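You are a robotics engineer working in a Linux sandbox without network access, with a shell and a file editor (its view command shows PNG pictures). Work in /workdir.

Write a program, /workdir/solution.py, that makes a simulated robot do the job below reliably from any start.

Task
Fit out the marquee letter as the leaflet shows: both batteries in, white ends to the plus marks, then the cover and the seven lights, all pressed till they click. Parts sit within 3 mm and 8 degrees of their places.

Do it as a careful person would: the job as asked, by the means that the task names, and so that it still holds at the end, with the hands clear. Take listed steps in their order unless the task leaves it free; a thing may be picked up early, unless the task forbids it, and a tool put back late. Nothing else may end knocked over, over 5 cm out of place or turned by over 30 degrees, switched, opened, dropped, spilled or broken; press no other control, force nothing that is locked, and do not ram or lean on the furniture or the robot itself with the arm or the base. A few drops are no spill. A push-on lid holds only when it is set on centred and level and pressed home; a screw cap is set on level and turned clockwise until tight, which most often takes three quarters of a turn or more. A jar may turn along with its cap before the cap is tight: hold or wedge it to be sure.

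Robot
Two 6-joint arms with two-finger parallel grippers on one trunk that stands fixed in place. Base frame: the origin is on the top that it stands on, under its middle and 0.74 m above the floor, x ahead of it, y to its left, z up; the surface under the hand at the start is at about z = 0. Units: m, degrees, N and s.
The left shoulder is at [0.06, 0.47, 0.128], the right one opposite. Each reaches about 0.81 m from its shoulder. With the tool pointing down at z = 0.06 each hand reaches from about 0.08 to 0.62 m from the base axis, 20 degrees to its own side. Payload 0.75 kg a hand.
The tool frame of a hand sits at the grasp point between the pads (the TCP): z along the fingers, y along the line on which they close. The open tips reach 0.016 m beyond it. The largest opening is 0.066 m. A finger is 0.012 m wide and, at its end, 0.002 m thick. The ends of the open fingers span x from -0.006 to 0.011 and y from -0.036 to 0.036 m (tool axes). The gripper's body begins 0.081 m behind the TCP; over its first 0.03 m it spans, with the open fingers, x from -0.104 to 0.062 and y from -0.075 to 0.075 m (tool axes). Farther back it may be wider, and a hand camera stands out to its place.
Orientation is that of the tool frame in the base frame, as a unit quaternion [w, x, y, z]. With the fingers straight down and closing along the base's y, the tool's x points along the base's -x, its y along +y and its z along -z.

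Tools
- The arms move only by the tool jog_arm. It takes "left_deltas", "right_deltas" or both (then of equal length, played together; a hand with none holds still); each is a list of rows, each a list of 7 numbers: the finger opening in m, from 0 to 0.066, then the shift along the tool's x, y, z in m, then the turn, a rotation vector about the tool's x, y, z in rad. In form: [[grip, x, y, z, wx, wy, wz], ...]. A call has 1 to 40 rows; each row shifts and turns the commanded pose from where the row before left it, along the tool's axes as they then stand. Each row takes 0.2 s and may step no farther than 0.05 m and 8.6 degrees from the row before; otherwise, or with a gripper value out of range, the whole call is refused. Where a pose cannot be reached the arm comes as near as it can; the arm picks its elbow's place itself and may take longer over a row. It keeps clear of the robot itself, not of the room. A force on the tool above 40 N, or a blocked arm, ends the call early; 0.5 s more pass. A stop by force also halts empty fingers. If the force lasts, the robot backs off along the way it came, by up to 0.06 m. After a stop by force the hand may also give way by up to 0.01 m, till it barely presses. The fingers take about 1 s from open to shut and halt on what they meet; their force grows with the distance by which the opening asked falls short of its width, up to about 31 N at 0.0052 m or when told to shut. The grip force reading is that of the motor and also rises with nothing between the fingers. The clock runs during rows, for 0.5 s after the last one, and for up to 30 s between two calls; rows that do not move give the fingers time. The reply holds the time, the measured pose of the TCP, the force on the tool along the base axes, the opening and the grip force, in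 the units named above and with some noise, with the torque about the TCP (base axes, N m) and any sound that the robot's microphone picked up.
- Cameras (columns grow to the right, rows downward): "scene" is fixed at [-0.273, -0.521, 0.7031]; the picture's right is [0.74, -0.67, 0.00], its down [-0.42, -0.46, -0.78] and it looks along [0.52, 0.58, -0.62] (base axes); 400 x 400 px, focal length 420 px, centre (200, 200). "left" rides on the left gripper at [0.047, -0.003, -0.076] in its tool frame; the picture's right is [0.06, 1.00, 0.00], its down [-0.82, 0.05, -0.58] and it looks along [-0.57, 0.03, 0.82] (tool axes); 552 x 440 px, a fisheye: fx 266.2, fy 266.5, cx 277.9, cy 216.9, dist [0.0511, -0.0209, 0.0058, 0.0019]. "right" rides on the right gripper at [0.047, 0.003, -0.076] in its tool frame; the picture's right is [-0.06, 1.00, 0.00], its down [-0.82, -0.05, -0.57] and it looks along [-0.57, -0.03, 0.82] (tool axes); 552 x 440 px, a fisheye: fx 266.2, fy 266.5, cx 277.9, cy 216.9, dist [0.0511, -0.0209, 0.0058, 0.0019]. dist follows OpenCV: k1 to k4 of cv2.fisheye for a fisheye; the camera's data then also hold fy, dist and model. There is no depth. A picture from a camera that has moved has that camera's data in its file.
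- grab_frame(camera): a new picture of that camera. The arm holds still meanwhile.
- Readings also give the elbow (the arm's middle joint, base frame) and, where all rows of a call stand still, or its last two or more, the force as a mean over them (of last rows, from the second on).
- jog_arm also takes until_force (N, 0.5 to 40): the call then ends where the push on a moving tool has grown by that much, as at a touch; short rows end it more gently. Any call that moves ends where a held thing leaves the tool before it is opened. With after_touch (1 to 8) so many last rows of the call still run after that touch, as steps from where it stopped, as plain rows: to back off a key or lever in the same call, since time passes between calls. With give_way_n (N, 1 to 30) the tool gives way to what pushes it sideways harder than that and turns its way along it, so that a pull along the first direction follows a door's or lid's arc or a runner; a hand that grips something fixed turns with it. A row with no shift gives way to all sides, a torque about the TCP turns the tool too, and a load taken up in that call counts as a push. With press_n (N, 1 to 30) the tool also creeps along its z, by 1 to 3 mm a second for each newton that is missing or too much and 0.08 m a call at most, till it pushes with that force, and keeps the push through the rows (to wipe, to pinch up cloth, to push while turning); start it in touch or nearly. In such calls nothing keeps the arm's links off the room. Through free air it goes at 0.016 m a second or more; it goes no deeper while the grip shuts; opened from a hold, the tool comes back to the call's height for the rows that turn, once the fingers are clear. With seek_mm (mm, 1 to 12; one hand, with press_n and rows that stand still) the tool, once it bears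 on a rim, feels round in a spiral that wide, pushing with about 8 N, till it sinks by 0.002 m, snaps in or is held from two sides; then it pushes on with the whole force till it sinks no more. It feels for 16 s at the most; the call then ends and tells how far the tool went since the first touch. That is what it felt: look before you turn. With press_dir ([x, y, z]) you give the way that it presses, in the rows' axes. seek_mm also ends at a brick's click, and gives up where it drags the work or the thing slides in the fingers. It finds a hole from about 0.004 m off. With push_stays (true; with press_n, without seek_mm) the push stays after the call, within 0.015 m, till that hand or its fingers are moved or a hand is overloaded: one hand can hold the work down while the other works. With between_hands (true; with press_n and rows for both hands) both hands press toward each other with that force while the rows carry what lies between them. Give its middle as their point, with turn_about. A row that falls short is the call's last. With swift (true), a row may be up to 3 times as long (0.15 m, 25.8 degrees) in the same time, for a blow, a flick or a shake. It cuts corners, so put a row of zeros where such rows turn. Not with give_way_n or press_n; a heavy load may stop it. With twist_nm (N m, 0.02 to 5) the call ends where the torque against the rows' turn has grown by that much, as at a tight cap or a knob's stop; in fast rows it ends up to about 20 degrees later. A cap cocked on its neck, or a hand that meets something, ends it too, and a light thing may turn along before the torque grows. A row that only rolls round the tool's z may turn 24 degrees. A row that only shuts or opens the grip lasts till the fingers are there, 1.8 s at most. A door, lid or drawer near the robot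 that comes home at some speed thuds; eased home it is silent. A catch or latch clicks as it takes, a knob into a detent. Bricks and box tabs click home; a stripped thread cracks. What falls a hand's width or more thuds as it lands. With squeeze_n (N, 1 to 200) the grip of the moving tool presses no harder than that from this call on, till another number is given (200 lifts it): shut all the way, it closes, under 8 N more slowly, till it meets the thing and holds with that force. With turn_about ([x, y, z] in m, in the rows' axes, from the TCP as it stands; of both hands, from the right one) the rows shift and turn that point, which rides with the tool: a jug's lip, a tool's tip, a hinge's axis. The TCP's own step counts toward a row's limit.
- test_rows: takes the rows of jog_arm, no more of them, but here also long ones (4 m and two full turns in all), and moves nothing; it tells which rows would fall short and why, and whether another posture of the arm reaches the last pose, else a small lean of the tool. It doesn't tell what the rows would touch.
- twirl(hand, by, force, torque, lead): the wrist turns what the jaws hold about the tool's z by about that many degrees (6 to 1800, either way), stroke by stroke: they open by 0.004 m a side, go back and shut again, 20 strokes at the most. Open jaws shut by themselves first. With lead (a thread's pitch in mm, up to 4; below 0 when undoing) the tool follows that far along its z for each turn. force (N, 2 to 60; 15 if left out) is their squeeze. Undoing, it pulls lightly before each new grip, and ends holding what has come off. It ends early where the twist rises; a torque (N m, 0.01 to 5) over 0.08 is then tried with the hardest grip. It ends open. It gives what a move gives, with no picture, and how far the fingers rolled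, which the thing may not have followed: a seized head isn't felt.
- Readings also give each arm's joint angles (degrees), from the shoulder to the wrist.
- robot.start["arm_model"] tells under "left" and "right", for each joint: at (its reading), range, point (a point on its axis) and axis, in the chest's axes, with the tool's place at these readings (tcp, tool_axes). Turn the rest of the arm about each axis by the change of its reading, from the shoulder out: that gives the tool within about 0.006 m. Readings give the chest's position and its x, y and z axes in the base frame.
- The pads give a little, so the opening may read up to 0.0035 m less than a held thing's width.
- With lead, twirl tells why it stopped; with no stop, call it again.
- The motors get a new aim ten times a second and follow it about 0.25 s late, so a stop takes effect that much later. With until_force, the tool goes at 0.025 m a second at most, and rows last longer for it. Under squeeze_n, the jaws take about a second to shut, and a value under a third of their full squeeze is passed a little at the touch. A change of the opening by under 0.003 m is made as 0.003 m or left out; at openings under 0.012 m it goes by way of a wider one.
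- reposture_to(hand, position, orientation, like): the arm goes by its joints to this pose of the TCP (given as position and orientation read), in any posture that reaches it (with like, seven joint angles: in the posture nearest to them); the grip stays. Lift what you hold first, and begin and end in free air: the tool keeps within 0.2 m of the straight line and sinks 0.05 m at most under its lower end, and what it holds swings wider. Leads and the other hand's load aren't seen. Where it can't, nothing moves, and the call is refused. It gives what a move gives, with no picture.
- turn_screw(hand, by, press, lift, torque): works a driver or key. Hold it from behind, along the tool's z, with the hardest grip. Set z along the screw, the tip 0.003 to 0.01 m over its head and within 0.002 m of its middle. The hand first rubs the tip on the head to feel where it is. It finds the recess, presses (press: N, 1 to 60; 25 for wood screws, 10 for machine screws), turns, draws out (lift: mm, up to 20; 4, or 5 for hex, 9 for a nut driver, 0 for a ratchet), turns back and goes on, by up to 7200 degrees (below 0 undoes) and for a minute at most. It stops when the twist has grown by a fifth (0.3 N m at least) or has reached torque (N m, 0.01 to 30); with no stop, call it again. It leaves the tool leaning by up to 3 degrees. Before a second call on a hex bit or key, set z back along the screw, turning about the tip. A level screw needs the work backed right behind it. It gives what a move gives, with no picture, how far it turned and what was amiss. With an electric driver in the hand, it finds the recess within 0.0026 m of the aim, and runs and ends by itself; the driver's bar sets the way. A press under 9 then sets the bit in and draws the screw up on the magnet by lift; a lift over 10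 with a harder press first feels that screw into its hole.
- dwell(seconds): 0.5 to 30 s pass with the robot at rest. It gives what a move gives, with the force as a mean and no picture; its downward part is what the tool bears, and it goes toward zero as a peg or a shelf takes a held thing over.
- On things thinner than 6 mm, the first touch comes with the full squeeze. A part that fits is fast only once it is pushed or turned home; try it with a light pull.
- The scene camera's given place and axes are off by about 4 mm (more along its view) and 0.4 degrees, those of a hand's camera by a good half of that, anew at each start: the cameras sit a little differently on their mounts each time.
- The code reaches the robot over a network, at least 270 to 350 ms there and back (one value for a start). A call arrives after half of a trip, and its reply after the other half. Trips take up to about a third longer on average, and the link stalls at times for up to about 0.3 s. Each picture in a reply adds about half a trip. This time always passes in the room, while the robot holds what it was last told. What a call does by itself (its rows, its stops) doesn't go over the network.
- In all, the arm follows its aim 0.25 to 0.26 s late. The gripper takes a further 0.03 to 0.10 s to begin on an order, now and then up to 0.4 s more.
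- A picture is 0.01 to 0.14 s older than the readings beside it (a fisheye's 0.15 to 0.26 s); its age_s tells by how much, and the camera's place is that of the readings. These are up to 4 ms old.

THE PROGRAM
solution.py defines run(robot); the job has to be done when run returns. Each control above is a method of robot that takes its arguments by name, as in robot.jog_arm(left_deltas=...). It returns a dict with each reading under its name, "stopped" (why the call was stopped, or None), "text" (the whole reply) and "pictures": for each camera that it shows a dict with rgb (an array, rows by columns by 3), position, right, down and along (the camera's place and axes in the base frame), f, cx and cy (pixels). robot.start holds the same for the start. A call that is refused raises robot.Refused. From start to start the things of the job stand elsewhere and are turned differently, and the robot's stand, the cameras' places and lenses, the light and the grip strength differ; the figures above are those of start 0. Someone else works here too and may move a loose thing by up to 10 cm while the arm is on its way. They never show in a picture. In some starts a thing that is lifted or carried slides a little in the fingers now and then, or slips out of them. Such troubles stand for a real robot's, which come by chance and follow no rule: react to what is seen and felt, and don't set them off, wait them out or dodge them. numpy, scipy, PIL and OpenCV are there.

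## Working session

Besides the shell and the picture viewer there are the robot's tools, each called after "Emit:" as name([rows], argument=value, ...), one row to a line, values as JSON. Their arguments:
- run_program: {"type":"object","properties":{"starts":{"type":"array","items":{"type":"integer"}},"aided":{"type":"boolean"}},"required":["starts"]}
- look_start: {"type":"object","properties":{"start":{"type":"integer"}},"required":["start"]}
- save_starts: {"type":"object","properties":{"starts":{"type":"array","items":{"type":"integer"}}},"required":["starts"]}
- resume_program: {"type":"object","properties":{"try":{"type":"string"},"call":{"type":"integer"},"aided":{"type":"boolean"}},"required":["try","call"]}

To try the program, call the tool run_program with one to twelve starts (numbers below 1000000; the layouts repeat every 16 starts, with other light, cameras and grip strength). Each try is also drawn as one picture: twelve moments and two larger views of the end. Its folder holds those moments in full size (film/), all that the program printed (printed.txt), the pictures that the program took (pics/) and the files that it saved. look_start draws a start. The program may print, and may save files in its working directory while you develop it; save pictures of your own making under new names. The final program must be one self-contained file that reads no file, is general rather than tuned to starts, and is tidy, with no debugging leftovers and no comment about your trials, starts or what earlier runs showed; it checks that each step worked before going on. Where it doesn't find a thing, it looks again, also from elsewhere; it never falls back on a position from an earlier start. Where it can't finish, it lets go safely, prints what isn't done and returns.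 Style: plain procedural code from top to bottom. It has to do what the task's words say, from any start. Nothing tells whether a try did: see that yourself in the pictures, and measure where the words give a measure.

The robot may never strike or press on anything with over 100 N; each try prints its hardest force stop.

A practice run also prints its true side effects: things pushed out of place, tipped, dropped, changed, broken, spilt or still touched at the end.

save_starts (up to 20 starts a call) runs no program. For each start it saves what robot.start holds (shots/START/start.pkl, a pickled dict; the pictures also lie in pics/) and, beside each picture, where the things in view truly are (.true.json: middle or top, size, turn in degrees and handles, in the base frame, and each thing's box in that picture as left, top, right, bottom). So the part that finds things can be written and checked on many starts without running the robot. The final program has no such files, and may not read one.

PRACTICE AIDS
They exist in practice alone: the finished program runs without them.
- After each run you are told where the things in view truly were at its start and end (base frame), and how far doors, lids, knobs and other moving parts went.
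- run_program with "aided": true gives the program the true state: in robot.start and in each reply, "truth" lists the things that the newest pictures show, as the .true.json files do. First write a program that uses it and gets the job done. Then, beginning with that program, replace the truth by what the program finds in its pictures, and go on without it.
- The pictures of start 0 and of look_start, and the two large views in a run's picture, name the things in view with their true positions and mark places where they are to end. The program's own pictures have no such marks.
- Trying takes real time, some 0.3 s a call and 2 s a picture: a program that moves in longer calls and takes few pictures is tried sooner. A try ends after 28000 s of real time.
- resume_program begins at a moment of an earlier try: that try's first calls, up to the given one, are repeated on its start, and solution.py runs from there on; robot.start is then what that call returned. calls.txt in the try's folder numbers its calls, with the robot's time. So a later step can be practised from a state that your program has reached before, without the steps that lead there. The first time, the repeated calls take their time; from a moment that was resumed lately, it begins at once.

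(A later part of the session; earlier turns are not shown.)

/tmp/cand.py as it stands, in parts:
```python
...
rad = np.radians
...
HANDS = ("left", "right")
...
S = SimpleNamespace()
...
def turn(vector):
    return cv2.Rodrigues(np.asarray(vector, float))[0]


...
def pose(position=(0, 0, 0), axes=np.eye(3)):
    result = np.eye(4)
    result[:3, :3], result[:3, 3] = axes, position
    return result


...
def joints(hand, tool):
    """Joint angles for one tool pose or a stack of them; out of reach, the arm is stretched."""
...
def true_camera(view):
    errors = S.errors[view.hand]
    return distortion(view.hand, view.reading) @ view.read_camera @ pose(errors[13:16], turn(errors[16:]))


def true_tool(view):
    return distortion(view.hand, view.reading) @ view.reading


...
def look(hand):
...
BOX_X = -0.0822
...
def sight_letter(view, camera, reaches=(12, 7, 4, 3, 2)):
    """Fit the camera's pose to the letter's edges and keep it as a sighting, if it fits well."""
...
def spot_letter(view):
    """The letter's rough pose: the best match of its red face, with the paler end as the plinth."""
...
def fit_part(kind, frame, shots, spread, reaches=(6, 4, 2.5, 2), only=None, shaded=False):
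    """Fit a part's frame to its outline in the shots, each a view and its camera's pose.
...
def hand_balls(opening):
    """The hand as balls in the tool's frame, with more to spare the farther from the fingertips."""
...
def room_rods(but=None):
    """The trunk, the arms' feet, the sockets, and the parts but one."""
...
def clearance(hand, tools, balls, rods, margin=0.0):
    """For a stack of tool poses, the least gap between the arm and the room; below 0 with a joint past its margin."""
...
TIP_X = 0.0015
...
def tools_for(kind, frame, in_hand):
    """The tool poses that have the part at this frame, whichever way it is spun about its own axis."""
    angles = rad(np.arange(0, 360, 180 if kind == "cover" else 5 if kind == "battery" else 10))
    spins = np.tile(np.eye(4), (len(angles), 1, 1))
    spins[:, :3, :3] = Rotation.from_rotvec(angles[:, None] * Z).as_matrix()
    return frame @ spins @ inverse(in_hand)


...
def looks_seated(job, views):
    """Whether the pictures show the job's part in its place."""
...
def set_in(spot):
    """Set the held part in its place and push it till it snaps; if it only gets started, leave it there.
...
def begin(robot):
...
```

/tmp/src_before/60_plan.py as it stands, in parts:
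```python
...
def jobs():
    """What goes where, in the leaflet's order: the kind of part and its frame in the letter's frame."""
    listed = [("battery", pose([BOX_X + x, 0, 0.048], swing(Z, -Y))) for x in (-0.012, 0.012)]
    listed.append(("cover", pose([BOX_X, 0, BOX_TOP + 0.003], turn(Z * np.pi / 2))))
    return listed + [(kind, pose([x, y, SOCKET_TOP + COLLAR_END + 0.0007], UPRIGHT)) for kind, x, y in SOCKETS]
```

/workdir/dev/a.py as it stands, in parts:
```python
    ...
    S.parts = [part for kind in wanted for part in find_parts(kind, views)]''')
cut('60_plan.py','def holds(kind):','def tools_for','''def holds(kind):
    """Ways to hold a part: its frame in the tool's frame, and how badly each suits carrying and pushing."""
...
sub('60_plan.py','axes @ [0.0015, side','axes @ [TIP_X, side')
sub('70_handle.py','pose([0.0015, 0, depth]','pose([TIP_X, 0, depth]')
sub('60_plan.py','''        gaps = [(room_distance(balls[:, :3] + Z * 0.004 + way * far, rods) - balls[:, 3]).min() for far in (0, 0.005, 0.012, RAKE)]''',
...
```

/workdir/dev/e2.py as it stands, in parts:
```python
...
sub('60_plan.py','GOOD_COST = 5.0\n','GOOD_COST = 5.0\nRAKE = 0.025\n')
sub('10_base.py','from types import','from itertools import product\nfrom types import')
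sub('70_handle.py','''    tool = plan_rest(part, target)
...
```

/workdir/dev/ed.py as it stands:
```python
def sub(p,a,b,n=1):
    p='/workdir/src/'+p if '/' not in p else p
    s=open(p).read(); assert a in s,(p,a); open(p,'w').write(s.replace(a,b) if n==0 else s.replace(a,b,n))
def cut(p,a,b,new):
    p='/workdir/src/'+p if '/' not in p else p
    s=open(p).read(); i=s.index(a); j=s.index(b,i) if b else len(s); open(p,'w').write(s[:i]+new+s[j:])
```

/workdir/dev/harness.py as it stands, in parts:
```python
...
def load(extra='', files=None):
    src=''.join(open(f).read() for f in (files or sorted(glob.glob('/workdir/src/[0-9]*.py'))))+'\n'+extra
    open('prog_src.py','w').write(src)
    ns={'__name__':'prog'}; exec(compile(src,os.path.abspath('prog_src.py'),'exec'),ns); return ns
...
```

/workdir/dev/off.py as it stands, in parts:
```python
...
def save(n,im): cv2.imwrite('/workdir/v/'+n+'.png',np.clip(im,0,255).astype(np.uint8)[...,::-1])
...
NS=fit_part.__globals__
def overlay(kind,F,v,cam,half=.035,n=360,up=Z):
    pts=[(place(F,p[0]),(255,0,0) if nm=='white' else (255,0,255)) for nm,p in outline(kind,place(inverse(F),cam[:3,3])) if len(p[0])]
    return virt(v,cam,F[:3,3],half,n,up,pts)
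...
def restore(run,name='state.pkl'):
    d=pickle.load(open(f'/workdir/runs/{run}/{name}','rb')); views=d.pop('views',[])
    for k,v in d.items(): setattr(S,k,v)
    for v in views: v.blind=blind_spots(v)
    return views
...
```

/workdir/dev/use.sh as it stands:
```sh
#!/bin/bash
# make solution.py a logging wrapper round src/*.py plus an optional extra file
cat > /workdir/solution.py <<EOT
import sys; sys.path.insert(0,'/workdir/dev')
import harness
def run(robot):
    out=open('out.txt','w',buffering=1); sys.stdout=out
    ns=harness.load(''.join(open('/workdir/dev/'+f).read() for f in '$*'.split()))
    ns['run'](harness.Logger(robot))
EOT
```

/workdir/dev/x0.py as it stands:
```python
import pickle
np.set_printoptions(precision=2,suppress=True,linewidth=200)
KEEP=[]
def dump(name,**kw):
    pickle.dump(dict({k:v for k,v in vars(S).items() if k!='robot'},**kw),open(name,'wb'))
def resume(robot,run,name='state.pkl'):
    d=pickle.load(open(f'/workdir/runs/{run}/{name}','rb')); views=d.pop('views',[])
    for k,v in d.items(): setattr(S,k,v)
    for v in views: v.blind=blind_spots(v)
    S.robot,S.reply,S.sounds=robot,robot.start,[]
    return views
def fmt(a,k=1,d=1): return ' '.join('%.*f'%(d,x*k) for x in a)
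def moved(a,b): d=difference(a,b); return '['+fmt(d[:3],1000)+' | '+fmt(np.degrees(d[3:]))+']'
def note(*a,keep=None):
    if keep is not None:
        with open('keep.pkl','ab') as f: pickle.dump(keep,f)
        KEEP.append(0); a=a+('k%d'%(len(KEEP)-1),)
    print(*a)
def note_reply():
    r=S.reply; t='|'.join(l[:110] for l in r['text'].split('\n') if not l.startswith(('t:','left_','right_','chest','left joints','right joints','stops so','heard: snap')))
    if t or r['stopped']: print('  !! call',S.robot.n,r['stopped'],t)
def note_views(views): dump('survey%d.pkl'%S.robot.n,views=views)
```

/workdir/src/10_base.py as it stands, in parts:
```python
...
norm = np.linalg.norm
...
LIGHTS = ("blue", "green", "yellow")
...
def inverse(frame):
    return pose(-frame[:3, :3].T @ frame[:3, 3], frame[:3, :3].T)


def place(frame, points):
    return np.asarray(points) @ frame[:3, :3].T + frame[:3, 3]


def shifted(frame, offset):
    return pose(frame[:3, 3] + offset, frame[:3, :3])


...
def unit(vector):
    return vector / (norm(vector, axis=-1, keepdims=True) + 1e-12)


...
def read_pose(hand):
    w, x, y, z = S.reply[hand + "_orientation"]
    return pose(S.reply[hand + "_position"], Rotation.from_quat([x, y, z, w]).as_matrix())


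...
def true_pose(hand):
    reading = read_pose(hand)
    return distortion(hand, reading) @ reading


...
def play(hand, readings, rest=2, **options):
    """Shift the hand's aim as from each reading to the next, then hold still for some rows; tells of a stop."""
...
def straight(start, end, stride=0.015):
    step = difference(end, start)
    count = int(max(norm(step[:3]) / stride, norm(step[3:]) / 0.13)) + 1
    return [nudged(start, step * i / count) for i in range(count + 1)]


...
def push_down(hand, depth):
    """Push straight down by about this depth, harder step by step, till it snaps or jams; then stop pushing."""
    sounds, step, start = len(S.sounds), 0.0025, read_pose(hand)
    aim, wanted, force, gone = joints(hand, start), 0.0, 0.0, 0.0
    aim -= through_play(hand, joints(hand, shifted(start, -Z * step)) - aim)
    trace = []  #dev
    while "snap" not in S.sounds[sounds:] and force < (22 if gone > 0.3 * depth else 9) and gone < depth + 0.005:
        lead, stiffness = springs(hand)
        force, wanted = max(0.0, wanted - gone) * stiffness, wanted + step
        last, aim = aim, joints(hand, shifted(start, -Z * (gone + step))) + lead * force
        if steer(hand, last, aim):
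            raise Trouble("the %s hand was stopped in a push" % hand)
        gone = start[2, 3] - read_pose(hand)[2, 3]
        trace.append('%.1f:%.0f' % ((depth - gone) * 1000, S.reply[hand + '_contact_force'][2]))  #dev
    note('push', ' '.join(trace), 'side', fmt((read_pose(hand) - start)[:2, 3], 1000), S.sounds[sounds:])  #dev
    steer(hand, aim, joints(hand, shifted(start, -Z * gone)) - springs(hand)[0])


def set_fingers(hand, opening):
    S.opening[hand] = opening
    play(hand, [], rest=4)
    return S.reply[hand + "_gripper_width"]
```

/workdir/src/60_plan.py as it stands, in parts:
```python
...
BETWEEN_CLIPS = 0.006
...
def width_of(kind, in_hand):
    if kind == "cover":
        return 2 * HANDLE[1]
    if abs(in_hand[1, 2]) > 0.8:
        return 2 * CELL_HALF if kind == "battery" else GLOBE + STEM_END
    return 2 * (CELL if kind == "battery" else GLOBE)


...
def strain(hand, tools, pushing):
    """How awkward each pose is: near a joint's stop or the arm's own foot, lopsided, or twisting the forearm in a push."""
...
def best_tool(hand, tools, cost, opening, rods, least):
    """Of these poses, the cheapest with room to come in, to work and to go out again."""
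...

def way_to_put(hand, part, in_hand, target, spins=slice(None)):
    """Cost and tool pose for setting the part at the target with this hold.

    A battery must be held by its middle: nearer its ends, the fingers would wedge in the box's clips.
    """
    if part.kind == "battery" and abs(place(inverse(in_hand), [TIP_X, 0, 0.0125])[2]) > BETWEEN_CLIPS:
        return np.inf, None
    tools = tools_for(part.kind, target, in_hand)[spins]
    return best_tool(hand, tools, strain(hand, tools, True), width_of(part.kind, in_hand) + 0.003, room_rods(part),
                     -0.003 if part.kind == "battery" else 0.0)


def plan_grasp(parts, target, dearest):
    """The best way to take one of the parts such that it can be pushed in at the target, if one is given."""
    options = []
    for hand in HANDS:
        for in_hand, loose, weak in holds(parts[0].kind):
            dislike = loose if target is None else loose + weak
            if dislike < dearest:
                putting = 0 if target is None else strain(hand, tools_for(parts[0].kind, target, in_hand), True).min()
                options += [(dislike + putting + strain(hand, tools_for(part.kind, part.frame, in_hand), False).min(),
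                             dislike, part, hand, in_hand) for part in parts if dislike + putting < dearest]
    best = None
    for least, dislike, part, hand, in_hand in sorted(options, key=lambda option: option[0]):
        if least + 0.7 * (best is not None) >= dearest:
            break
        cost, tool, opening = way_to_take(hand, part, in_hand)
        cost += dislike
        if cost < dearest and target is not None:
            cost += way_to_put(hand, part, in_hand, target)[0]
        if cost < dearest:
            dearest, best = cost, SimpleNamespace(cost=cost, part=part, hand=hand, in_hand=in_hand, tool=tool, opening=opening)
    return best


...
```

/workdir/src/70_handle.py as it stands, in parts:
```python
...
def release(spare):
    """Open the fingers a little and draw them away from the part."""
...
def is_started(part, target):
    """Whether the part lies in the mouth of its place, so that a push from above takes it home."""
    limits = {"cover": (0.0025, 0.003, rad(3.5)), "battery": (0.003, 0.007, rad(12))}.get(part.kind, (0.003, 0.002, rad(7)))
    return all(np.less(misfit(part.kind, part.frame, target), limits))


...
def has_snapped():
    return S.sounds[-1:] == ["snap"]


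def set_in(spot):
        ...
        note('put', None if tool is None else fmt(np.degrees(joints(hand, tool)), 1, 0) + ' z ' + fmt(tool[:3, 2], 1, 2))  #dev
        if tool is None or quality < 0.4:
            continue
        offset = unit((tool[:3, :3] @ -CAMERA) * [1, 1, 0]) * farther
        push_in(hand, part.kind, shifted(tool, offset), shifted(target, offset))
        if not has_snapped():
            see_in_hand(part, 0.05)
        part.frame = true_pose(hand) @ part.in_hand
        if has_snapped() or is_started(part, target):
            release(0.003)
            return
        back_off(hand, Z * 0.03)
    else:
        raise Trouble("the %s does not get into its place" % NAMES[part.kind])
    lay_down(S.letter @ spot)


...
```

```bash
cd /workdir && for f in runs/03[12]_start*/out.txt; do awk '/^===== /{k=$2} /^put/{if(k=="battery") printf "%s,%s,%s  ", $(NF-2),$(NF-1),$NF}' $f; done; echo; sed -n 75,215p src/20_letter.py
```

```text
-0.18,-0.00,-0.98  0.17,0.00,-0.99  -0.17,-0.00,-0.98  0.26,0.00,-0.97  -0.26,0.00,-0.97  0.17,0.07,-0.98  -0.26,-0.01,-0.97  0.17,0.00,-0.98  -0.26,0.00,-0.97  0.18,0.00,-0.98  -0.18,0.00,-0.98  0.17,-0.00,-0.99  -0.25,0.00,-0.97  0.18,-0.00,-0.98  -0.17,0.00,-0.99  0.09,-0.00,-1.00  -0.17,0.00,-0.99  0.26,-0.01,-0.97  -0.26,-0.00,-0.97  0.17,-0.00,-0.99  -0.26,0.00,-0.97  0.17,-0.00,-0.99  -0.26,-0.01,-0.97  0.18,0.00,-0.98  -0.25,-0.00,-0.97  0.18,0.00,-0.98  -0.17,-0.00,-0.99  0.17,-0.00,-0.98  -0.17,-0.01,-0.99  0.26,0.00,-0.97  -0.00,0.08,-1.00  0.26,-0.00,-0.97  -0.17,0.00,-0.99  0.18,-0.00,-0.98  
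def find_edges(view, colour, pixels, normals, reach, least, tone=None):
    """Along each normal, the offset in pixels at which the colour rises most steeply."""
    offsets = np.arange(-reach - 2, reach + 2.01, 0.5)
    line = pixels[:, None] + normals[:, None] * offsets[:, None]
    beside = (-3, -1.5, 0, 1.5, 3) if colour == "dark" else (0,)
    rgb = np.mean([sample(view.rgb, line + normals[:, None, ::-1] * [-step, step]) for step in beside], 0)
    rise = 2 * gaussian_filter1d(channel(rgb, colour, tone), 1.5, axis=1, order=1)
    unseen = hidden(view, line)
    rise[unseen] = 0
    rows, best = np.arange(len(pixels)), np.argmax(rise[:, 4:-4], 1) + 4
    before, peak, after = (rise[rows, best + i] for i in (-1, 0, 1))
    found = (peak > least) & (peak >= before) & (peak >= after)
    found &= ~(unseen[rows, best - 2] | unseen[rows, best + 2] | unseen[:, len(offsets) // 2])
    return offsets[best] + np.clip(0.25 * (before - after) / (before - 2 * peak + after - 1e-9), -0.5, 0.5), found


def image_normals(view, camera, points, inward, tangents):
    pixels = project(view, camera, points)
    along = unit(project(view, camera, points + tangents * 1e-4) - pixels)
    normals = along[:, ::-1] * [-1, 1]
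    side = ((project(view, camera, points + inward * 1e-4) - pixels) * normals).sum(1)
    return pixels, normals * np.sign(side)[:, None]


# ---------------------------------------------------------------- the letter

# A finger's sections: place along the tool's z, extent along x, thickness.
FINGER = [(0.016, -0.0045, 0.0075, 0.002), (-0.03, -0.01, 0.015, 0.021), (-0.055, -0.016, 0.031, 0.05),
          (-0.081, -0.016, 0.031, 0.05)]

# In the letter's frame: origin on the table under its middle, x from the battery box to the H's top.
BOARD_TOP, FACE_TOP, SOCKET_TOP, BOX_TOP = 0.011, 0.035, 0.045, 0.0565
FACE = np.array([(-0.049, -0.076), (0.117, -0.076), (0.117, -0.03), (0.056, -0.03), (0.056, 0.03), (0.117, 0.03),
                 (0.117, 0.076), (-0.049, 0.076), (-0.049, 0.03), (0.012, 0.03), (0.012, -0.03), (-0.049, -0.03)])
PLINTH = np.array([(-0.117, -0.092), (-0.049, -0.092), (-0.049, 0.092), (-0.117, 0.092)])
BOX_X = -0.0822
SOCKETS = [("blue", 0.034, 0.0), ("green", 0.034, 0.053), ("green", 0.034, -0.053), ("yellow", 0.094, 0.053),
           ("yellow", -0.026, 0.053), ("yellow", 0.094, -0.053), ("yellow", -0.026, -0.053)]


def border(corners, height, gap=0.005):
    """Points along a polygon that runs anticlockwise, and the inward direction at each."""
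    points, inward = [], []
    for a, b in zip(corners, np.roll(corners, -1, 0)):
        length, along = norm(b - a), unit(b - a)
        for distance in np.linspace(0.003, length - 0.003, max(2, int(length / gap))):
            points.append([*(a + along * distance), height])
            inward.append([-along[1], along[0], 0])
    return np.array(points), np.array(inward)


def letter_edges(eye, fine):
    """The letter's edges that show well from the eye: points, inward directions, and which are red."""
    points, inward = border(FACE, FACE_TOP)
    keep = points[:, 0] > -0.044
    parts = [(points[keep], inward[keep], True)]
    if fine:
        points, inward = border(PLINTH, FACE_TOP)
        keep = (abs(points[:, 1]) > 0.045) & ((unit(eye - points) * inward).sum(1) > 0.05)
        parts.append((points[keep], inward[keep], False))
        angles = np.arange(12) * np.pi / 6
        outward = np.c_[np.cos(angles), np.sin(angles), 0 * angles]
        for job in S.jobs:
            if job.kind in LIGHTS and not job.done:
                parts.append(([*job.spot[:2, 3], SOCKET_TOP] + outward * 0.0039, outward, False))
    return (np.vstack([part[0] for part in parts]), np.vstack([part[1] for part in parts]),
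            np.concatenate([[part[2]] * len(part[0]) for part in parts]).astype(bool))


def sight_letter(view, camera, reaches=(12, 7, 4, 3, 2)):
    """Fit the camera's pose to the letter's edges and keep it as a sighting, if it fits well."""
    for reach in reaches:
        points, inward, is_red = letter_edges(place(inverse(S.letter), camera[:3, 3]), reach < 4)
        points, inward = place(S.letter, points), inward @ S.letter[:3, :3].T
        pixels, normals = image_normals(view, camera, points, inward, np.cross(inward, Z))
        offsets, found = np.where(is_red, find_edges(view, "red", pixels, normals, reach, 9),
                                  find_edges(view, "pale", pixels, normals, reach, 9))
        targets = pixels + normals * offsets[:, None]
        for iteration in range(4):
            now = project(view, camera, points)
            miss = ((targets - now) * normals).sum(1)
            slopes = np.stack([((project(view, nudged(camera, e * 1e-5), points) - now) * normals).sum(1) / 1e-5
                               for e in np.eye(6)], 1)
            scale = max(0.4, reach / 4 / (1 + iteration))
            weights = found / (scale ** 2 + miss ** 2)
            normal = slopes.T @ (slopes * weights[:, None])
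            damping = np.diag(np.r_[[0.002] * 3, [0.05] * 3] ** -2.0) * (10 if reach > 10 else 0.01)
            camera = nudged(camera, np.linalg.solve(normal + damping, slopes.T @ (weights * miss)))
    fits = (found > 0) & (abs(miss) < 0.6)
    if fits.sum() < max(70, 0.55 * (~hidden(view, pixels)).sum()):
        return False
    doubt = np.linalg.inv(normal / 2 + damping) + np.diag(np.r_[[0.0002] * 3, rad([0.04] * 3)] ** 2)
    S.sightings.append(SimpleNamespace(hand=view.hand, reading=view.reading, read_camera=view.read_camera,
                                       seen_from=inverse(S.letter) @ camera, certainty=np.linalg.inv(doubt)))
    calibrate()
    return True


def table_cells(cell):
    """Points all over the table: rows run along x, columns along y."""
    return np.stack(np.meshgrid(np.arange(-0.1, 0.62, cell), np.arange(-0.56, 0.56, cell), [0.0], indexing="ij"), -1)[:, :, 0]


def colours_at(view, points):
    """The colours that the picture has at the points, and which of them it shows."""
    pixels = project(view, true_camera(view), points)
    return sample(view.rgb, pixels), ~hidden(view, pixels)


def spot_letter(view):
    """The letter's rough pose: the best match of its red face, with the paler end as the plinth."""
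    cell, size = 0.003, 101
    cells = table_cells(cell)
    rgb, seen = colours_at(view, cells + Z * FACE_TOP)
    red = ((channel(rgb, "red") > 0.5 * rgb[..., 0] + 8) & seen).astype(np.float32)
    best, guess = 0.5, None
    for yaw in rad(np.arange(0, 180, 4)):
        face = np.zeros((size, size), np.float32)
        corners = (FACE @ turn(Z * yaw)[:2, :2].T / cell + size // 2).round().astype(np.int32)
        cv2.fillPoly(face, [corners[:, ::-1].copy()], 1.0)
        score = cv2.filter2D(red, -1, 2 * face - cv2.dilate(face, np.ones((11, 11)))) / face.sum()
        where = np.unravel_index(score.argmax(), score.shape)
        if score[where] > best:
            best, guess = score[where], pose(cells[where], turn(Z * yaw))
    if guess is None:
        return None
    guesses = [guess, guess @ pose(X * 2 * SOCKETS[0][1], turn(Z * np.pi))]
    strip = np.array([(x, y, FACE_TOP) for x in np.linspace(-0.066, -0.054, 4)
                      for y in np.linspace(-0.084, 0.084, 40) if abs(y) > 0.044])
    rgb, seen = colours_at(view, np.array([place(frame, strip) for frame in guesses]))
    if seen.sum(1).min() < 20:
        return None
    ends = [np.median(channel(rgb[i][seen[i]], "white")) for i in range(2)]
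    return guesses[np.argmax(ends)] if max(ends) > 1.2 * min(ends) else None
```

```bash
cd /workdir && cat dev/harness.py dev/ed.py dev/sum.py | head -90; cat > dev/t_roll.py <<'E'
import sys; sys.path.insert(0,'/workdir/dev')
from off import *
NS['note']=lambda *a,**k:None
restore('032_start100'); S.parts=[]
for j in S.jobs: j.done=False
for n in (0,1):
    T=S.letter@S.jobs[n].spot
    for depth,pitch in ((0.0125,0),(0.011,0),(0.0125,10),(0.0125,20),(0.0125,35)):
        ih=pose([TIP_X,0,depth],turn(Y*rad(90+pitch)))
        tools=tools_for('battery',T,ih); tools=tools[tools[:,2,2]<-0.7]
        roll=np.degrees(np.arctan2(tools[:,:3,2]@S.letter[:3,0],-tools[:,2,2])); o=np.argsort(roll); o=o[abs(roll[o])<23]
        S.reply={h+'_position':[0.26,0.46*s,0.24] for h,s in (('left',1),('right',-1))}; S.reply.update({h+'_orientation':[0,0,1,0] for h in HANDS})
        g=clearance('left',tools[o],hand_balls(0.017),room_rods())
        print(n,depth,pitch,' '.join('%d:%.1f'%(round(r),x*1000) for r,x in zip(roll[o],g)))
    S.jobs[0].done=True
E
python dev/t_roll.py
```

```text
"""Development harness: logs every call, or replays a log."""
import pickle, glob, time, sys, builtins, os, gzip
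import numpy as np
def load(extra='', files=None):
    src=''.join(open(f).read() for f in (files or sorted(glob.glob('/workdir/src/[0-9]*.py'))))+'\n'+extra
    open('prog_src.py','w').write(src)
    ns={'__name__':'prog'}; exec(compile(src,os.path.abspath('prog_src.py'),'exec'),ns); return ns
class Logger:
    def __init__(s,robot):
        s._r=robot; s.start=robot.start; s.Refused=robot.Refused; s._f=open('log.pkl','wb'); s.n=0; s.truth=robot.start.get('truth'); s._w(('start',{},robot.start))
    def _w(s,e): pickle.dump(e,s._f); s._f.flush()
    def __getattr__(s,name):
        def call(**kw):
            r=getattr(s._r,name)(**kw); s.n+=1; s._w((name,kw,r))
            if r.get('truth'): s.truth=r['truth']
            return r
        return call
def entries(run):
    f=open(glob.glob(f'/workdir/runs/{run}/log.pkl')[0],'rb'); out=[]
    while True:
        try: out.append(pickle.load(f))
        except EOFError: return out
class End(Exception): pass
class Replay:
    class Refused(Exception): pass
    def __init__(s,run): s.e=entries(run); s.start=s.e[0][2]; s.n=0; s.truth=s.start.get('truth')
    def __getattr__(s,name):
        def call(**kw):
            s.n+=1
            if s.n>=len(s.e) or s.e[s.n][0]!=name: raise End(f'call {s.n}: {name}')
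            r=s.e[s.n][2]
            if r.get('truth'): s.truth=r['truth']
            return r
        return call
def sub(p,a,b,n=1):
    p='/workdir/src/'+p if '/' not in p else p
    s=open(p).read(); assert a in s,(p,a); open(p,'w').write(s.replace(a,b) if n==0 else s.replace(a,b,n))
def cut(p,a,b,new):
    p='/workdir/src/'+p if '/' not in p else p
    s=open(p).read(); i=s.index(a); j=s.index(b,i) if b else len(s); open(p,'w').write(s[:i]+new+s[j:])
import sys,glob,re
for d in sorted(glob.glob('/workdir/runs/%s*'%sys.argv[1])):
    L=open(d+'/out.txt').read().split('\n'); line=[]
    for l in L:
        if l.startswith('====='): w=l.split(); line.append(' '+w[1][:3]+w[2][0].upper()+('(re)' if 'RELAY' in l else ''))
        elif l.startswith('push'): line.append('+' if 'snap' in l else '[x %s]'%l.split(' side')[0].split()[-1])
        elif l.startswith('seated'):
            w=l.split()
            if float(w[1])<.45 or float(w[2])>3 or float(w[3])>2 or float(w[4])>6: line.append('(%s)'%l)
        elif l.startswith('approach'):
            w=l.split()
            if max(abs(float(x)) for x in w[2:5])>2: line.append('(%s)'%l)
        elif l.startswith('SLID'): line.append('~')
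        elif l.startswith('survey'): line.append('{S%d}'%l.count('('))
        elif l.startswith('  !!') and 'emulated' not in l and not (line and line[-1].startswith('{call')): line.append('{'+l[5:60]+'}')
        elif l.startswith('DROP'): line.append('DROP')
        elif l.startswith(('the ','no ','there ','not ','all ','a part')) and not l.startswith('no sight'): line.append('<'+l+'>')
    p=open(d+'/printed.txt').read().strip().split('\n')
    print(d.split('/')[-1],''.join(line),p[-1][:150])
0 0.0125 0 -20:1.8 -15:1.0 -10:0.4 -5:-0.1 0:-1000.0 5:-1000.0 10:-1000.0 15:-1000.0 20:-1000.0
0 0.011 0 -20:1.3 -15:0.7 -10:0.1 -5:-0.4 0:-1000.0 5:-1000.0 10:-1000.0 15:-1000.0 20:-1000.0
0 0.0125 10 -20:1.3 -15:0.7 -10:0.2 -5:-0.4 0:-1000.0 5:-1000.0 10:-1000.0 15:-1000.0 20:-1000.0
0 0.0125 20 -20:0.9 -15:0.4 -10:-0.8 -5:-2.1 0:-1000.0 5:-1000.0 10:-1000.0 15:-1000.0 20:-1000.0
0 0.0125 35 -20:-2.2 -15:-1.5 -10:-2.1 -5:-2.6 0:-1000.0 5:-1000.0 10:-1000.0 15:-1000.0 20:-1000.0
1 0.0125 0 -20:-2.3 -15:-1.8 -10:-1.2 -5:-1.7 0:-0.6 5:-1000.0 10:-1000.0 15:-1000.0 20:-1000.0
1 0.011 0 -20:-1.7 -15:-1.4 -10:-1.5 -5:-2.0 0:-1.8 5:-1000.0 10:-1000.0 15:-1000.0 20:-1000.0
1 0.0125 10 -20:-2.7 -15:-2.1 -10:-1.5 -5:-2.0 0:-1.7 5:-1000.0 10:-1000.0 15:-1000.0 20:-1000.0
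1 0.0125 20 -20:-2.6 -15:-2.4 -10:-1.8 -5:-2.1 0:-1000.0 5:-1000.0 10:-1000.0 15:-1000.0 20:-1000.0
1 0.0125 35 -20:-3.1 -15:-2.8 -10:-2.5 -5:-2.4 0:-1000.0 5:-1000.0 10:-1000.0 15:-1000.0 20:-1000.0
```

```bash
cd /workdir && sed -n 110,140p src/40_room.py; sed -i 's/g=clearance(.left.,tools\[o\],hand_balls(0.017),room_rods())/B=hand_balls(0.017); g=[(room_distance(place(t,B[:,:3]),room_rods()[6:])-B[:,3]).min() for t in tools[o]]/' dev/t_roll.py; python dev/t_roll.py
```

```text
        rods += [(foot, shoulder, 0.093), (foot - Z * 0.14, foot - Z * 0.14, 0.19)]
    for part in S.parts + fitted_parts():
        if but is None or norm(part.frame[:3, 3] - but.frame[:3, 3]) > 0.008:
            rods += part_rods(part.kind, part.frame)
    if S.letter is not None:
        rods += [(place(S.letter, [x, y, 0.03]), place(S.letter, [x, y, 0.038]), 0.0095) for _, x, y in SOCKETS]
    return rods


def clearance(hand, tools, balls, rods, margin=0.0):
    """For a stack of tool poses, the least gap between the arm and the room; below 0 with a joint past its margin."""
    q = joints(hand, tools)
    gaps = np.full(len(tools), -1.0)
    usable = np.flatnonzero(joint_margin(q) > margin)
    if len(usable):
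        tools, elbow = tools[usable], elbows(hand, q[usable])[:, None]
        points = np.einsum("nij,mj->nmi", tools[:, :3, :3], balls[:, :3]) + tools[:, None, :3, 3]
        own = (rod_distance(points, S.shoulder[hand], elbow) - 0.04 - balls[:, 3]).min(1)
        wrist = (tools[:, :3, 3] - tools[:, :3, 2] * HAND_LENGTH)[:, None]
        points = np.concatenate([points, wrist + (elbow - wrist) * np.linspace(0.2, 1, 5)[:, None]], 1)
        distance = room_distance(points.reshape(-1, 3), rods).reshape(len(tools), -1)
        gaps[usable] = np.minimum(own, (distance - np.r_[balls[:, 3], [0.05] * 5]).min(1))
    return gaps


def carried_balls(hand):
    if S.held is not None and S.held.hand == hand:
        return np.vstack([hand_balls(S.opening[hand]), part_balls(S.held.kind, S.held.in_hand)])
    return hand_balls(S.opening[hand])


0 0.0125 0 -20:1.8 -15:1.0 -10:0.4 -5:-0.1 0:-0.6 5:-1.7 10:-1.2 15:-1.8 20:-2.3
0 0.011 0 -20:1.3 -15:0.7 -10:0.1 -5:-0.4 0:-1.8 5:-2.0 10:-1.5 15:-1.4 20:-1.7
0 0.0125 10 -20:1.3 -15:0.7 -10:0.2 -5:-0.4 0:-1.7 5:-2.0 10:-1.5 15:-2.1 20:-2.7
0 0.0125 20 -20:0.9 -15:0.4 -10:-0.8 -5:-2.1 0:-2.6 5:-2.1 10:-1.8 15:-2.4 20:-2.6
0 0.0125 35 -20:-2.2 -15:-1.5 -10:-2.1 -5:-2.6 0:-2.6 5:-2.4 10:-2.5 15:-2.8 20:-3.1
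1 0.0125 0 -20:-2.3 -15:-1.8 -10:-1.2 -5:-1.7 0:-0.6 5:-0.1 10:0.3 15:-1.1 20:-2.3
1 0.011 0 -20:-1.7 -15:-1.4 -10:-1.5 -5:-2.0 0:-1.8 5:-0.4 10:-0.4 15:-1.6 20:-2.4
1 0.0125 10 -20:-2.7 -15:-2.1 -10:-1.5 -5:-2.0 0:-1.7 5:-0.4 10:-0.4 15:-1.5 20:-2.5
1 0.0125 20 -20:-2.6 -15:-2.4 -10:-1.8 -5:-2.1 0:-2.6 5:-2.1 10:-1.0 15:-2.2 20:-4.1
1 0.0125 35 -20:-3.1 -15:-2.8 -10:-2.5 -5:-2.4 0:-2.6 5:-2.6 10:-3.1 15:-4.4 20:-5.2
```

```bash
cd /workdir && python - <<'E'
import sys; sys.path.insert(0,'dev')
from ed import *
cut('60_plan.py','def way_to_put(','def plan_grasp(','''def way_to_put(hand, part, in_hand, target, spins=slice(None)):
    """Cost and tool pose for setting the part at the target with this hold.

    The fingers would wedge in the box unless they hold a battery by its middle and lean away from the wall beside it.
    """
    tools = tools_for(part.kind, target, in_hand)[spins]
    cost, least = strain(hand, tools, True), 0.0
    if part.kind == "battery":
        to_wall = unit((target[:3, 3] - place(S.letter, X * BOX_X)) * [1, 1, 0])
        off_middle = abs(place(inverse(in_hand), [TIP_X, 0, 0.0125])[2])
        cost[(off_middle > BETWEEN_CLIPS) | (tools[:, :3, 2] @ to_wall < np.sin(rad(8)))] = np.inf
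        least = -0.003
    return best_tool(hand, tools, cost, width_of(part.kind, in_hand) + 0.003, room_rods(part), least)


''')
sub('10_base.py','def set_fingers(','''def ease_up(hand):
    """Raise the hand's aim till the hand begins to follow, so that it will not sink when the fingers open."""
    start = read_pose(hand)
    for _ in range(4):
        if read_pose(hand)[2, 3] < start[2, 3] + 0.0004:
            play(hand, straight(start, shifted(start, Z * 0.0015)))
    note('ease', fmt((read_pose(hand) - start)[:3, 3], 1000))  #dev


def set_fingers(''')
sub('70_handle.py','''        if has_snapped() or is_started(part, target):
            release(0.003)''','''        if has_snapped() or is_started(part, target):
            if part.kind == "battery":
                ease_up(hand)
            release(0.003)''')
sub('10_base.py',"""trace.append('%.1f:%.0f' % ((depth - gone) * 1000, S.reply[hand + '_contact_force'][2]))  #dev""","""trace.append('%.1f:%.0f' % ((depth - gone) * 1000, S.reply[hand + '_contact_force'][2]) + held_truth(hand))  #dev""")
E
cat >> dev/x0.py <<'E'
def held_truth(hand):
    if not (S.held and S.robot.truth and S.held.kind in LIGHTS): return ''
    F=true_pose(hand)@S.held.in_hand; c=place(F,Z*0.009)
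    t=min(S.robot.truth,key=lambda t:norm(np.array(t.get('centre',[9,9,9]))-c))
    return '(%s/%d)'%(fmt(np.array(t['centre'])-c,1000,0).replace(' ',','),t['tilt'])
E
cat dev/t_reg.py | head -30; grep -n "def look(" -A22 src/*.py | cut -d- -f3- | head -40
```

```text
from off import *
import glob,time
NS['note']=lambda *a,**k:None
def surveys(run): return ['survey%d.pkl'%i for i in sorted(int(f.split('survey')[1][:-4]) for f in glob.glob('/workdir/runs/%s/survey*'%run))]
n=0
for pat in sys.argv[1:]:
  for run in sorted(glob.glob('/workdir/runs/'+pat)):
    run=run.split('/')[-1]
    for f in surveys(run):
        V=restore(run,f); old=S.parts; n+=1
        new=[part for kind in NAMES if any(job.kind == kind and not job.done for job in S.jobs) for part in find_parts(kind, V)]
        out=[]
        for a,b,tag in ((new,old,'+'),(old,new,'-')):
            for p in a:
                m=[q for q in b if q.kind==p.kind and norm(q.frame[:3,3]-p.frame[:3,3])<.003 and q.frame[:3,2]@p.frame[:3,2]>.98]
                if not m: out.append('%s%s %s z%s m%.2f'%(tag,p.kind[:3],fmt(p.frame[:3,3],1000,0),fmt(p.frame[:3,2],1,1),p.merit))
        if out: print(run[-2:],f[6:-4],' ; '.join(out),flush=True)
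print(n,'surveys')
src/20_letter.py:65:def look(hand):
    picture = listen(S.robot.grab_frame(camera=hand))["pictures"][hand]
    view = SimpleNamespace(hand=hand, reading=read_camera(picture) @ inverse(S.mount[hand]), read_camera=read_camera(picture),
                           width=S.reply[hand + "_gripper_width"], rgb=np.asarray(picture["rgb"], np.uint8),
                           lens=np.r_[np.asarray(picture["dist"])[::-1], 1.0],
                           focal=np.array([picture["f"], picture["fy"]]), centre=np.array([picture["cx"], picture["cy"]]))
    view.blind = blind_spots(view)
    return view


def find_edges(view, colour, pixels, normals, reach, least, tone=None):
    """Along each normal, the offset in pixels at which the colour rises most steeply."""
    offsets = np.arange(-reach - 2, reach + 2.01, 0.5)
    line = pixels[:, None] + normals[:, None] * offsets[:, None]
    beside = (-3, -1.5, 0, 1.5, 3) if colour == "dark" else (0,)
    rgb = np.mean([sample(view.rgb, line + normals[:, None, ::-1] * [-step, step]) for step in beside], 0)
    rise = 2 * gaussian_filter1d(channel(rgb, colour, tone), 1.5, axis=1, order=1)
    unseen = hidden(view, line)
    rise[unseen] = 0
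    rows, best = np.arange(len(pixels)), np.argmax(rise[:, 4:-4], 1) + 4
    before, peak, after = (rise[rows, best + i] for i in (-1, 0, 1))
    found = (peak > least) & (peak >= before) & (peak >= after)
    found &= ~(unseen[rows, best - 2] | unseen[rows, best + 2] | unseen[:, len(offsets) // 2])
```

Emit:
save_starts(starts=[117])

```text
shots/117: start.pkl, pics/000_scene.true.json, pics/000_right.true.json, pics/000_left.true.json
```

```bash
cd /workdir && cat runs/034_start117/pics/495_right.json | tr -d ' \n' | cut -c1-600; echo; sed -n '/^def look_at/,$p' src/50_find.py
```

```text
{"position":[0.2578,-0.1875,0.0836],"right":[-0.9998,-0.0175,0.0072],"down":[0.0043,0.1662,0.9861],"along":[-0.0185,0.986,-0.1661],"f":266.2,"cx":277.9,"cy":216.9,"fy":266.5,"dist":[0.0511,-0.0209,0.0058,0.0019],"model":"fisheye","age_s":0.167}

def look_at(hand, targets, distance):
    """A picture of each target from high above it; those that show the letter teach the arm's errors too."""
    views = []
    for target in targets:
        tools = viewpoints(hand, target, (distance,), (-20, -5, 10))
        if len(tools):
            effort = abs(joints(hand, tools) - joints(hand, read_pose(hand))).sum(1) * 0.15 - tools[:, 2, 3] * 30
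            tool = next((tool for tool in tools[np.argsort(effort)[:4]] if route(hand, tool)), None)
            if tool is not None:
                travel(hand, tool)
                views.append(look(hand))
                sight_letter(views[-1], true_camera(views[-1]))
    return views


def letter_stays(sightings):
    """Whether there are enough of these sightings, and they show the letter where it is taken to be."""
    shifts = [norm((true_camera(view) @ inverse(view.seen_from) - S.letter)[:2, 3]) for view in sightings]
    return len(shifts) > 2 and np.median(shifts) < 0.0022


def survey():
    """Look over the whole table with both hands, each time from somewhat other places, and find the parts."""
    targets = np.array([(0.37, 0.17, 0), (0.33, 0.33, 0), (0.21, 0.33, 0), (0.23, 0.2, 0), (0.1, 0.2, 0)])
    if S.surveys:
        targets = np.vstack([targets, (0.17, 0.04, 0), (0.33, 0.03, 0)]) + turn(Z * 2.4 * S.surveys) @ X * 0.04
    views, known = [], len(S.sightings)
    for hand in HANDS[::-1]:
        park(other_hand(hand))
        S.opening[hand] = WIDEST
        if hand not in S.calibrated:
            views += meet_letter(hand)
            S.calibrated.append(hand)
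        views += look_at(hand, targets * [1, side_of(hand), 1] + Z * BOARD_TOP, (0.28, 0.28, 0.22)[S.surveys % 3])
    if not letter_stays(S.sightings[known:]):
        S.sightings, S.calibrated = [], []
        raise Trouble("the letter is not where it was")
    wanted = [kind for kind in NAMES if any(job.kind == kind and not job.done for job in S.jobs)]
    S.parts = [part for kind in wanted for part in find_parts(kind, views)]
    S.surveys, S.surveyed = S.surveys + 1, True
    note('survey', [(part.kind[:3], fmt(part.frame[:3, 3], 1000, 0)) for part in S.parts])  #dev
    note_views(views)  #dev
```

```bash
cd /workdir && cat > dev/t_117.py <<'E'
import sys; sys.path.insert(0,'/workdir/dev')
from off import *
import json,glob
NS['note']=lambda *a,**k:None
class R:
    start=pickle.load(open('/workdir/shots/117/start.pkl','rb'))
    def grab_frame(s,camera):
        p=json.load(open(s.f[:-3]+'json')); p['rgb']=cv2.imread(s.f)[...,::-1]; return {'text':'','pictures':{camera:p}}
r=R(); begin(r); S.reply=dict(S.reply)
S.letter=pose([0.2925,-0.05,0])
def get(n,w=0.066):
    r.f=glob.glob('/workdir/runs/034_start117/pics/%03d_*.png'%n)[0]; h='left' if 'left' in r.f else 'right'
    S.reply[h+'_gripper_width']=w; return look(h)
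for i,n in enumerate((4,6,10,13,15,20,23,27,30,32,35,37,40,42)):
    v=get(n); ok=False
    if i<3:
        g=spot_letter(v); cam=true_camera(v) if g is None else S.letter@inverse(g)@true_camera(v)
        ok=sight_letter(v,cam,(24,18,12,7,4,3,2))
    else: ok=sight_letter(v,true_camera(v),(18,12,7,4,3,2))
    print(n,ok,end='; ')
print()
for j,n in zip(S.jobs[3:],(193,234,275,312,349,385)):
    v=get(n,0.019); print(n,sight_letter(v,true_camera(v),(7,4,3,2)),end='; '); j.done=True
print()
spot=S.jobs[-1].spot; ih=pose([TIP_X,0,0.01],turn(Y*rad(42)))
import copy
for n in (444,446,462,466,495):
    v=get(n,0.019); cam=true_camera(v); rel=inverse(true_tool(v))@cam
    ih,q=fit_part('yellow',ih,[(v,rel)],np.r_[0.0015,0.001,0.0015,0.04,0.2 if n==444 else 0.05 if n in (462,495) else 0.012,0.04],shaded=True)
    keep=(S.letter.copy(),dict(S.errors),list(S.sightings))
    F=inverse(S.letter@spot)@true_tool(v)@ih; F=inverse(S.letter)@true_tool(v)@ih
    s='%d q%.2f ih %s pitch %.1f J %s| read globe %s axis %s'%(n,q,fmt(ih[:3,3],1000),np.degrees(np.arctan2(ih[0,2],ih[2,2])),fmt(np.degrees(joints('right',v.reading)),1,1),fmt(F[:3,3]-spot[:3,3],1000),fmt(F[:3,2],1,2))
    if sight_letter(v,cam,(12,7,4,3,2)):
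        F=S.sightings[-1].seen_from@inverse(rel)@ih; s+=' | seen globe %s axis %s'%(fmt(F[:3,3]-spot[:3,3],1000),fmt(F[:3,2],1,2))
    if n not in(446,466): S.letter,S.errors,S.sightings=keep
    print(s)
    if n==446: o=[]
    if n>444: o.append(overlay('yellow',ih,v,rel,half=.03,n=400,up=X))
save('a',np.hstack(o))
E
python dev/t_117.py
```

```text
4 True; 6 True; 10 True; 13 True; 15 True; 20 True; 23 True; 27 True; 30 True; 32 True; 35 False; 37 True; 40 True; 42 False; 
193 True; 234 True; 275 True; 312 False; 349 True; 385 True; 
444 q0.90 ih 1.3 0.9 8.8 pitch 48.5 J 32.5 16.9 101.2 26.9 67.1 71.2| read globe 87.6 -76.9 10.2 axis -0.58 0.79 -0.23
446 q0.74 ih 2.1 1.0 7.1 pitch 48.7 J 48.2 0.6 127.5 66.8 31.1 -99.8| read globe 3.1 1.5 40.9 axis 0.02 0.00 -1.00 | seen globe 3.0 0.8 41.6 axis 0.02 0.00 -1.00
462 q0.59 ih 1.8 0.8 7.0 pitch 47.7 J 48.3 5.3 129.0 75.8 30.3 -109.5| read globe 1.4 3.7 9.6 axis 0.01 0.01 -1.00 | seen globe 0.9 3.3 9.9 axis 0.01 0.01 -1.00
466 q0.77 ih 2.0 1.1 6.7 pitch 47.8 J 48.3 1.1 126.8 63.9 32.2 -95.7| read globe -0.2 1.2 38.0 axis -0.00 -0.01 -1.00 | seen globe -0.5 0.8 38.5 axis -0.00 -0.00 -1.00
495 q0.16 ih 3.1 0.6 7.2 pitch 47.9 J 48.7 6.7 128.9 75.9 29.8 -109.7| read globe -0.5 3.8 -1.1 axis -0.01 -0.01 -1.00 | seen globe -0.7 4.3 -1.0 axis -0.00 -0.01 -1.00
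```

```bash
cd /workdir && cat > dev/t_push.py <<'E'
import sys,glob,re,numpy as np
rows=[]
for pat in sys.argv[1:]:
  for f in sorted(glob.glob('/workdir/runs/%s*/out.txt'%pat)):
    kind=None;q=None;n=0
    for l in open(f):
        w=l.split()
        if l.startswith('====='): kind=w[1]; hand=w[2]; n=0; q=None
        elif l.startswith('put') and w[1]!='None': q=[float(x) for x in w[1:7]]; z=[float(x) for x in w[8:11]]
        elif l.startswith('approach'): ap=[float(x) for x in w[2:5]]
        elif l.startswith('push') and kind in('blue','green','yellow') and q:
            i=w.index('side'); side=np.array([float(w[i+1]),float(w[i+2])]); n+=1
            tr=[re.match(r'(-?[\d.]+):(-?\d+)',t).groups() for t in w[1:i]]
            fw=np.array(z[:2])/np.linalg.norm(z[:2])
            rows.append((f.split('/')[-2],hand,n,q,z,side@fw,np.cross(np.r_[fw,0],np.r_[side,0])[2],'snap' in l,len(tr),max(int(t[1]) for t in tr),float(tr[-1][0]),np.array(ap[:2])@fw))
print(len(rows),'pushes',sum(not r[7] for r in rows),'missed')
q5=np.array([r[3][4] for r in rows]); q4=np.abs([r[3][3] for r in rows]); fw=np.array([r[5] for r in rows]); sd=np.array([r[6] for r in rows]); ok=np.array([r[7] for r in rows]); F=np.array([r[9] for r in rows])
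for a,b in((0,25),(25,30),(30,35),(35,42),(42,50),(50,60),(60,75),(75,130)):
  for c,d in((0,25),(25,50),(50,180)):
    m=(q5>=a)&(q5<b)&(q4>=c)&(q4<d)
    if m.any(): print('q5 %d-%d q4 %d-%d n %d miss %d fwd %.1f+-%.1f side %.1f+-%.1f F %.0f'%(a,b,c,d,m.sum(),(~ok[m]).sum(),fw[m].mean(),fw[m].std(),sd[m].mean(),sd[m].std(),F[m].mean()))
for r in rows:
    if not r[7]: print(r[0],r[1][0],r[2],r[3],'fwd %.1f side %.1f left %.1f ap %.1f'%(r[5],r[6],r[10],r[11]))
E
python dev/t_push.py 021 022 023 024 031 032 033
```

```text
338 pushes 34 missed
q5 0-25 q4 50-180 n 6 miss 1 fwd 0.9+-0.6 side 1.3+-1.0 F 14
q5 25-30 q4 0-25 n 3 miss 0 fwd -0.8+-0.8 side -0.3+-0.4 F 11
q5 25-30 q4 25-50 n 14 miss 1 fwd -0.4+-0.7 side 0.5+-0.9 F 12
q5 25-30 q4 50-180 n 62 miss 5 fwd -0.1+-0.8 side 0.0+-1.0 F 12
q5 30-35 q4 0-25 n 65 miss 8 fwd -0.6+-0.8 side 0.1+-0.8 F 13
q5 30-35 q4 25-50 n 76 miss 7 fwd -0.3+-0.7 side 0.0+-0.9 F 13
q5 30-35 q4 50-180 n 65 miss 2 fwd -0.1+-0.8 side 0.1+-0.7 F 12
q5 35-42 q4 0-25 n 21 miss 7 fwd -1.2+-0.8 side 0.3+-1.4 F 13
q5 35-42 q4 25-50 n 3 miss 0 fwd 0.1+-0.3 side -0.4+-0.3 F 12
q5 35-42 q4 50-180 n 18 miss 2 fwd 0.2+-0.7 side -0.1+-0.8 F 12
q5 42-50 q4 50-180 n 2 miss 0 fwd -0.4+-1.2 side -1.5+-0.3 F 10
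q5 50-60 q4 0-25 n 1 miss 1 fwd -3.5+-0.0 side -4.6+-0.0 F 28
q5 75-130 q4 0-25 n 1 miss 0 fwd -0.4+-0.0 side 0.7+-0.0 F 11
q5 75-130 q4 25-50 n 1 miss 0 fwd 0.2+-0.0 side -0.3+-0.0 F 13
022_start50 r 1 [43.0, 29.0, 97.0, 80.0, 38.0, -108.0] fwd 0.4 side -1.6 left 10.0 ap -0.8
022_start50 r 1 [40.0, 15.0, 108.0, 40.0, 34.0, -69.0] fwd 0.9 side 0.1 left 8.4 ap 0.3
023_start59 r 1 [53.0, 11.0, 129.0, 119.0, 25.0, -137.0] fwd 1.1 side -3.0 left 9.2 ap 0.0
023_start61 r 1 [55.0, 18.0, 112.0, 77.0, 27.0, -100.0] fwd 2.5 side 1.1 left 8.3 ap -0.1
023_start63 r 1 [55.0, 22.0, 97.0, 29.0, 31.0, -46.0] fwd -0.5 side -1.3 left 9.2 ap 0.0
023_start68 r 1 [53.0, 21.0, 119.0, 114.0, 36.0, -138.0] fwd -0.5 side -0.6 left 8.6 ap 0.4
024_start67 r 1 [60.0, 29.0, 85.0, 13.0, 31.0, -19.0] fwd -0.3 side -0.9 left 9.8 ap 0.6
031_start58 r 1 [72.0, 23.0, 104.0, -69.0, 32.0, 95.0] fwd -0.7 side 0.3 left 8.9 ap 0.7
031_start58 r 1 [62.0, 29.0, 85.0, 9.0, 31.0, -16.0] fwd -0.5 side 2.7 left 9.2 ap 0.5
031_start58 r 2 [61.0, 30.0, 84.0, 11.0, 33.0, -17.0] fwd -1.4 side -1.4 left 9.1 ap 0.7
031_start58 r 3 [61.0, 30.0, 85.0, 12.0, 32.0, -18.0] fwd 0.3 side -1.3 left 9.4 ap -0.3
031_start58 r 1 [46.0, 16.0, 120.0, 102.0, 30.0, -125.0] fwd 0.6 side -1.5 left 9.2 ap 0.1
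031_start58 r 2 [66.0, 15.0, 124.0, -121.0, 24.0, 138.0] fwd 1.2 side 1.8 left 9.2 ap 0.3
031_start58 r 3 [46.0, 16.0, 120.0, 99.0, 28.0, -122.0] fwd 0.4 side -0.8 left 9.5 ap -0.5
031_start91 r 1 [59.0, 20.0, 101.0, 32.0, 33.0, -54.0] fwd 0.9 side 1.8 left 9.6 ap 0.2
031_start91 r 2 [72.0, 20.0, 101.0, -34.0, 34.0, 57.0] fwd 1.3 side -1.2 left 9.5 ap 0.7
031_start91 r 3 [58.0, 19.0, 102.0, 35.0, 31.0, -58.0] fwd 1.1 side 1.3 left 9.7 ap -0.2
031_start91 r 4 [58.0, 20.0, 102.0, 36.0, 31.0, -58.0] fwd -0.8 side -0.9 left 9.8 ap 0.1
031_start91 r 1 [61.0, 26.0, 95.0, 43.0, 28.0, -62.0] fwd -0.8 side -0.7 left 9.4 ap 0.4
031_start93 r 1 [64.0, 33.0, 82.0, 36.0, 32.0, -53.0] fwd 0.9 side -1.8 left 9.1 ap 0.5
031_start93 r 1 [66.0, 39.0, 68.0, -6.0, 38.0, 8.0] fwd -1.7 side -2.0 left 9.7 ap 0.3
031_start93 r 2 [64.0, 39.0, 68.0, 5.0, 37.0, -10.0] fwd -1.5 side -0.9 left 9.8 ap 0.4
031_start93 r 3 [64.0, 39.0, 68.0, 4.0, 38.0, -10.0] fwd -1.2 side -0.9 left 10.3 ap 0.5
031_start93 r 4 [64.0, 38.0, 72.0, 4.0, 32.0, -11.0] fwd -0.8 side 0.6 left 9.8 ap 0.4
031_start94 r 1 [66.0, 19.0, 100.0, -6.0, 32.0, 10.0] fwd 0.1 side 0.5 left 9.8 ap 0.7
031_start94 r 2 [64.0, 19.0, 100.0, 5.0, 33.0, -10.0] fwd -0.2 side 0.2 left 9.5 ap -0.5
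031_start94 r 3 [64.0, 19.0, 100.0, 5.0, 32.0, -10.0] fwd 1.0 side -1.9 left 9.4 ap 0.8
031_start94 r 1 [63.0, 39.0, 68.0, 5.0, 39.0, -11.0] fwd -1.6 side 2.6 left 10.4 ap 0.0
031_start94 r 2 [63.0, 39.0, 68.0, 5.0, 39.0, -11.0] fwd -1.2 side 4.7 left 10.8 ap 0.5
031_start94 r 3 [63.0, 38.0, 69.0, 6.0, 36.0, -12.0] fwd -0.0 side -0.4 left 10.9 ap 0.4
031_start94 r 1 [76.0, 37.0, 67.0, -3.0, 54.0, 6.0] fwd -3.5 side -4.6 left 0.2 ap -0.2
032_start102 r 1 [44.0, 9.0, 122.0, 62.0, 26.0, -89.0] fwd -0.0 side -0.4 left 9.2 ap 0.3
032_start102 r 2 [44.0, 9.0, 121.0, 60.0, 26.0, -86.0] fwd 1.3 side 1.9 left 2.0 ap 0.4
032_start95 r 1 [56.0, 47.0, 56.0, 4.0, 35.0, -7.0] fwd -0.8 side 2.0 left 9.6 ap 0.6
```

```bash
cd /workdir && cat >> dev/t_117.py <<'E'
v=get(466,0.019); cam=true_camera(v); rel=inverse(true_tool(v))@cam
ih,q=fit_part('yellow',pose([0.002,0.001,0.007],turn(Y*rad(48))),[(v,rel)],np.r_[0.0015,0.001,0.0015,0.04,0.012,0.04],shaded=True)
for j in S.jobs[:-1]: j.done=True
S.held=SimpleNamespace(kind='yellow',hand='right',in_hand=ih,grip=0.019,frame=np.eye(4)); S.opening['right']=0.0
S.calibrated=list(HANDS); S.surveyed=True; S.surveys=1
dump('/workdir/runs/034_start117/state.pkl')
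E
python dev/t_117.py | tail -1 | cut -c1-50; cat > dev/xr.py <<'E'
def run(robot):
    resume(robot,'034_start117'); job=S.jobs[-1]; S.sounds=job.sounds
    global steer
    _st=steer
    def steer(hand,a,b):
        r=_st(hand,a,b)
        if VERB: print('   q',fmt(np.degrees(joints(hand,read_pose(hand))),1,1),'daim',fmt(np.degrees(b-a),1,1),'p',fmt(read_pose(hand)[:3,3],1000),'F',fmt(S.reply[hand+'_contact_force'],1,0),held_truth(hand))
        return r
    try: set_in(job.spot)
    except Trouble as t: print(t)
    if not S.held: print(looks_seated(job,[look('right')]))
VERB=True
E
dev/use.sh x0.py xr.py
```

```text
495 q0.16 ih 3.1 0.6 7.2 pitch 47.9 J 48.7 6.7 128
```

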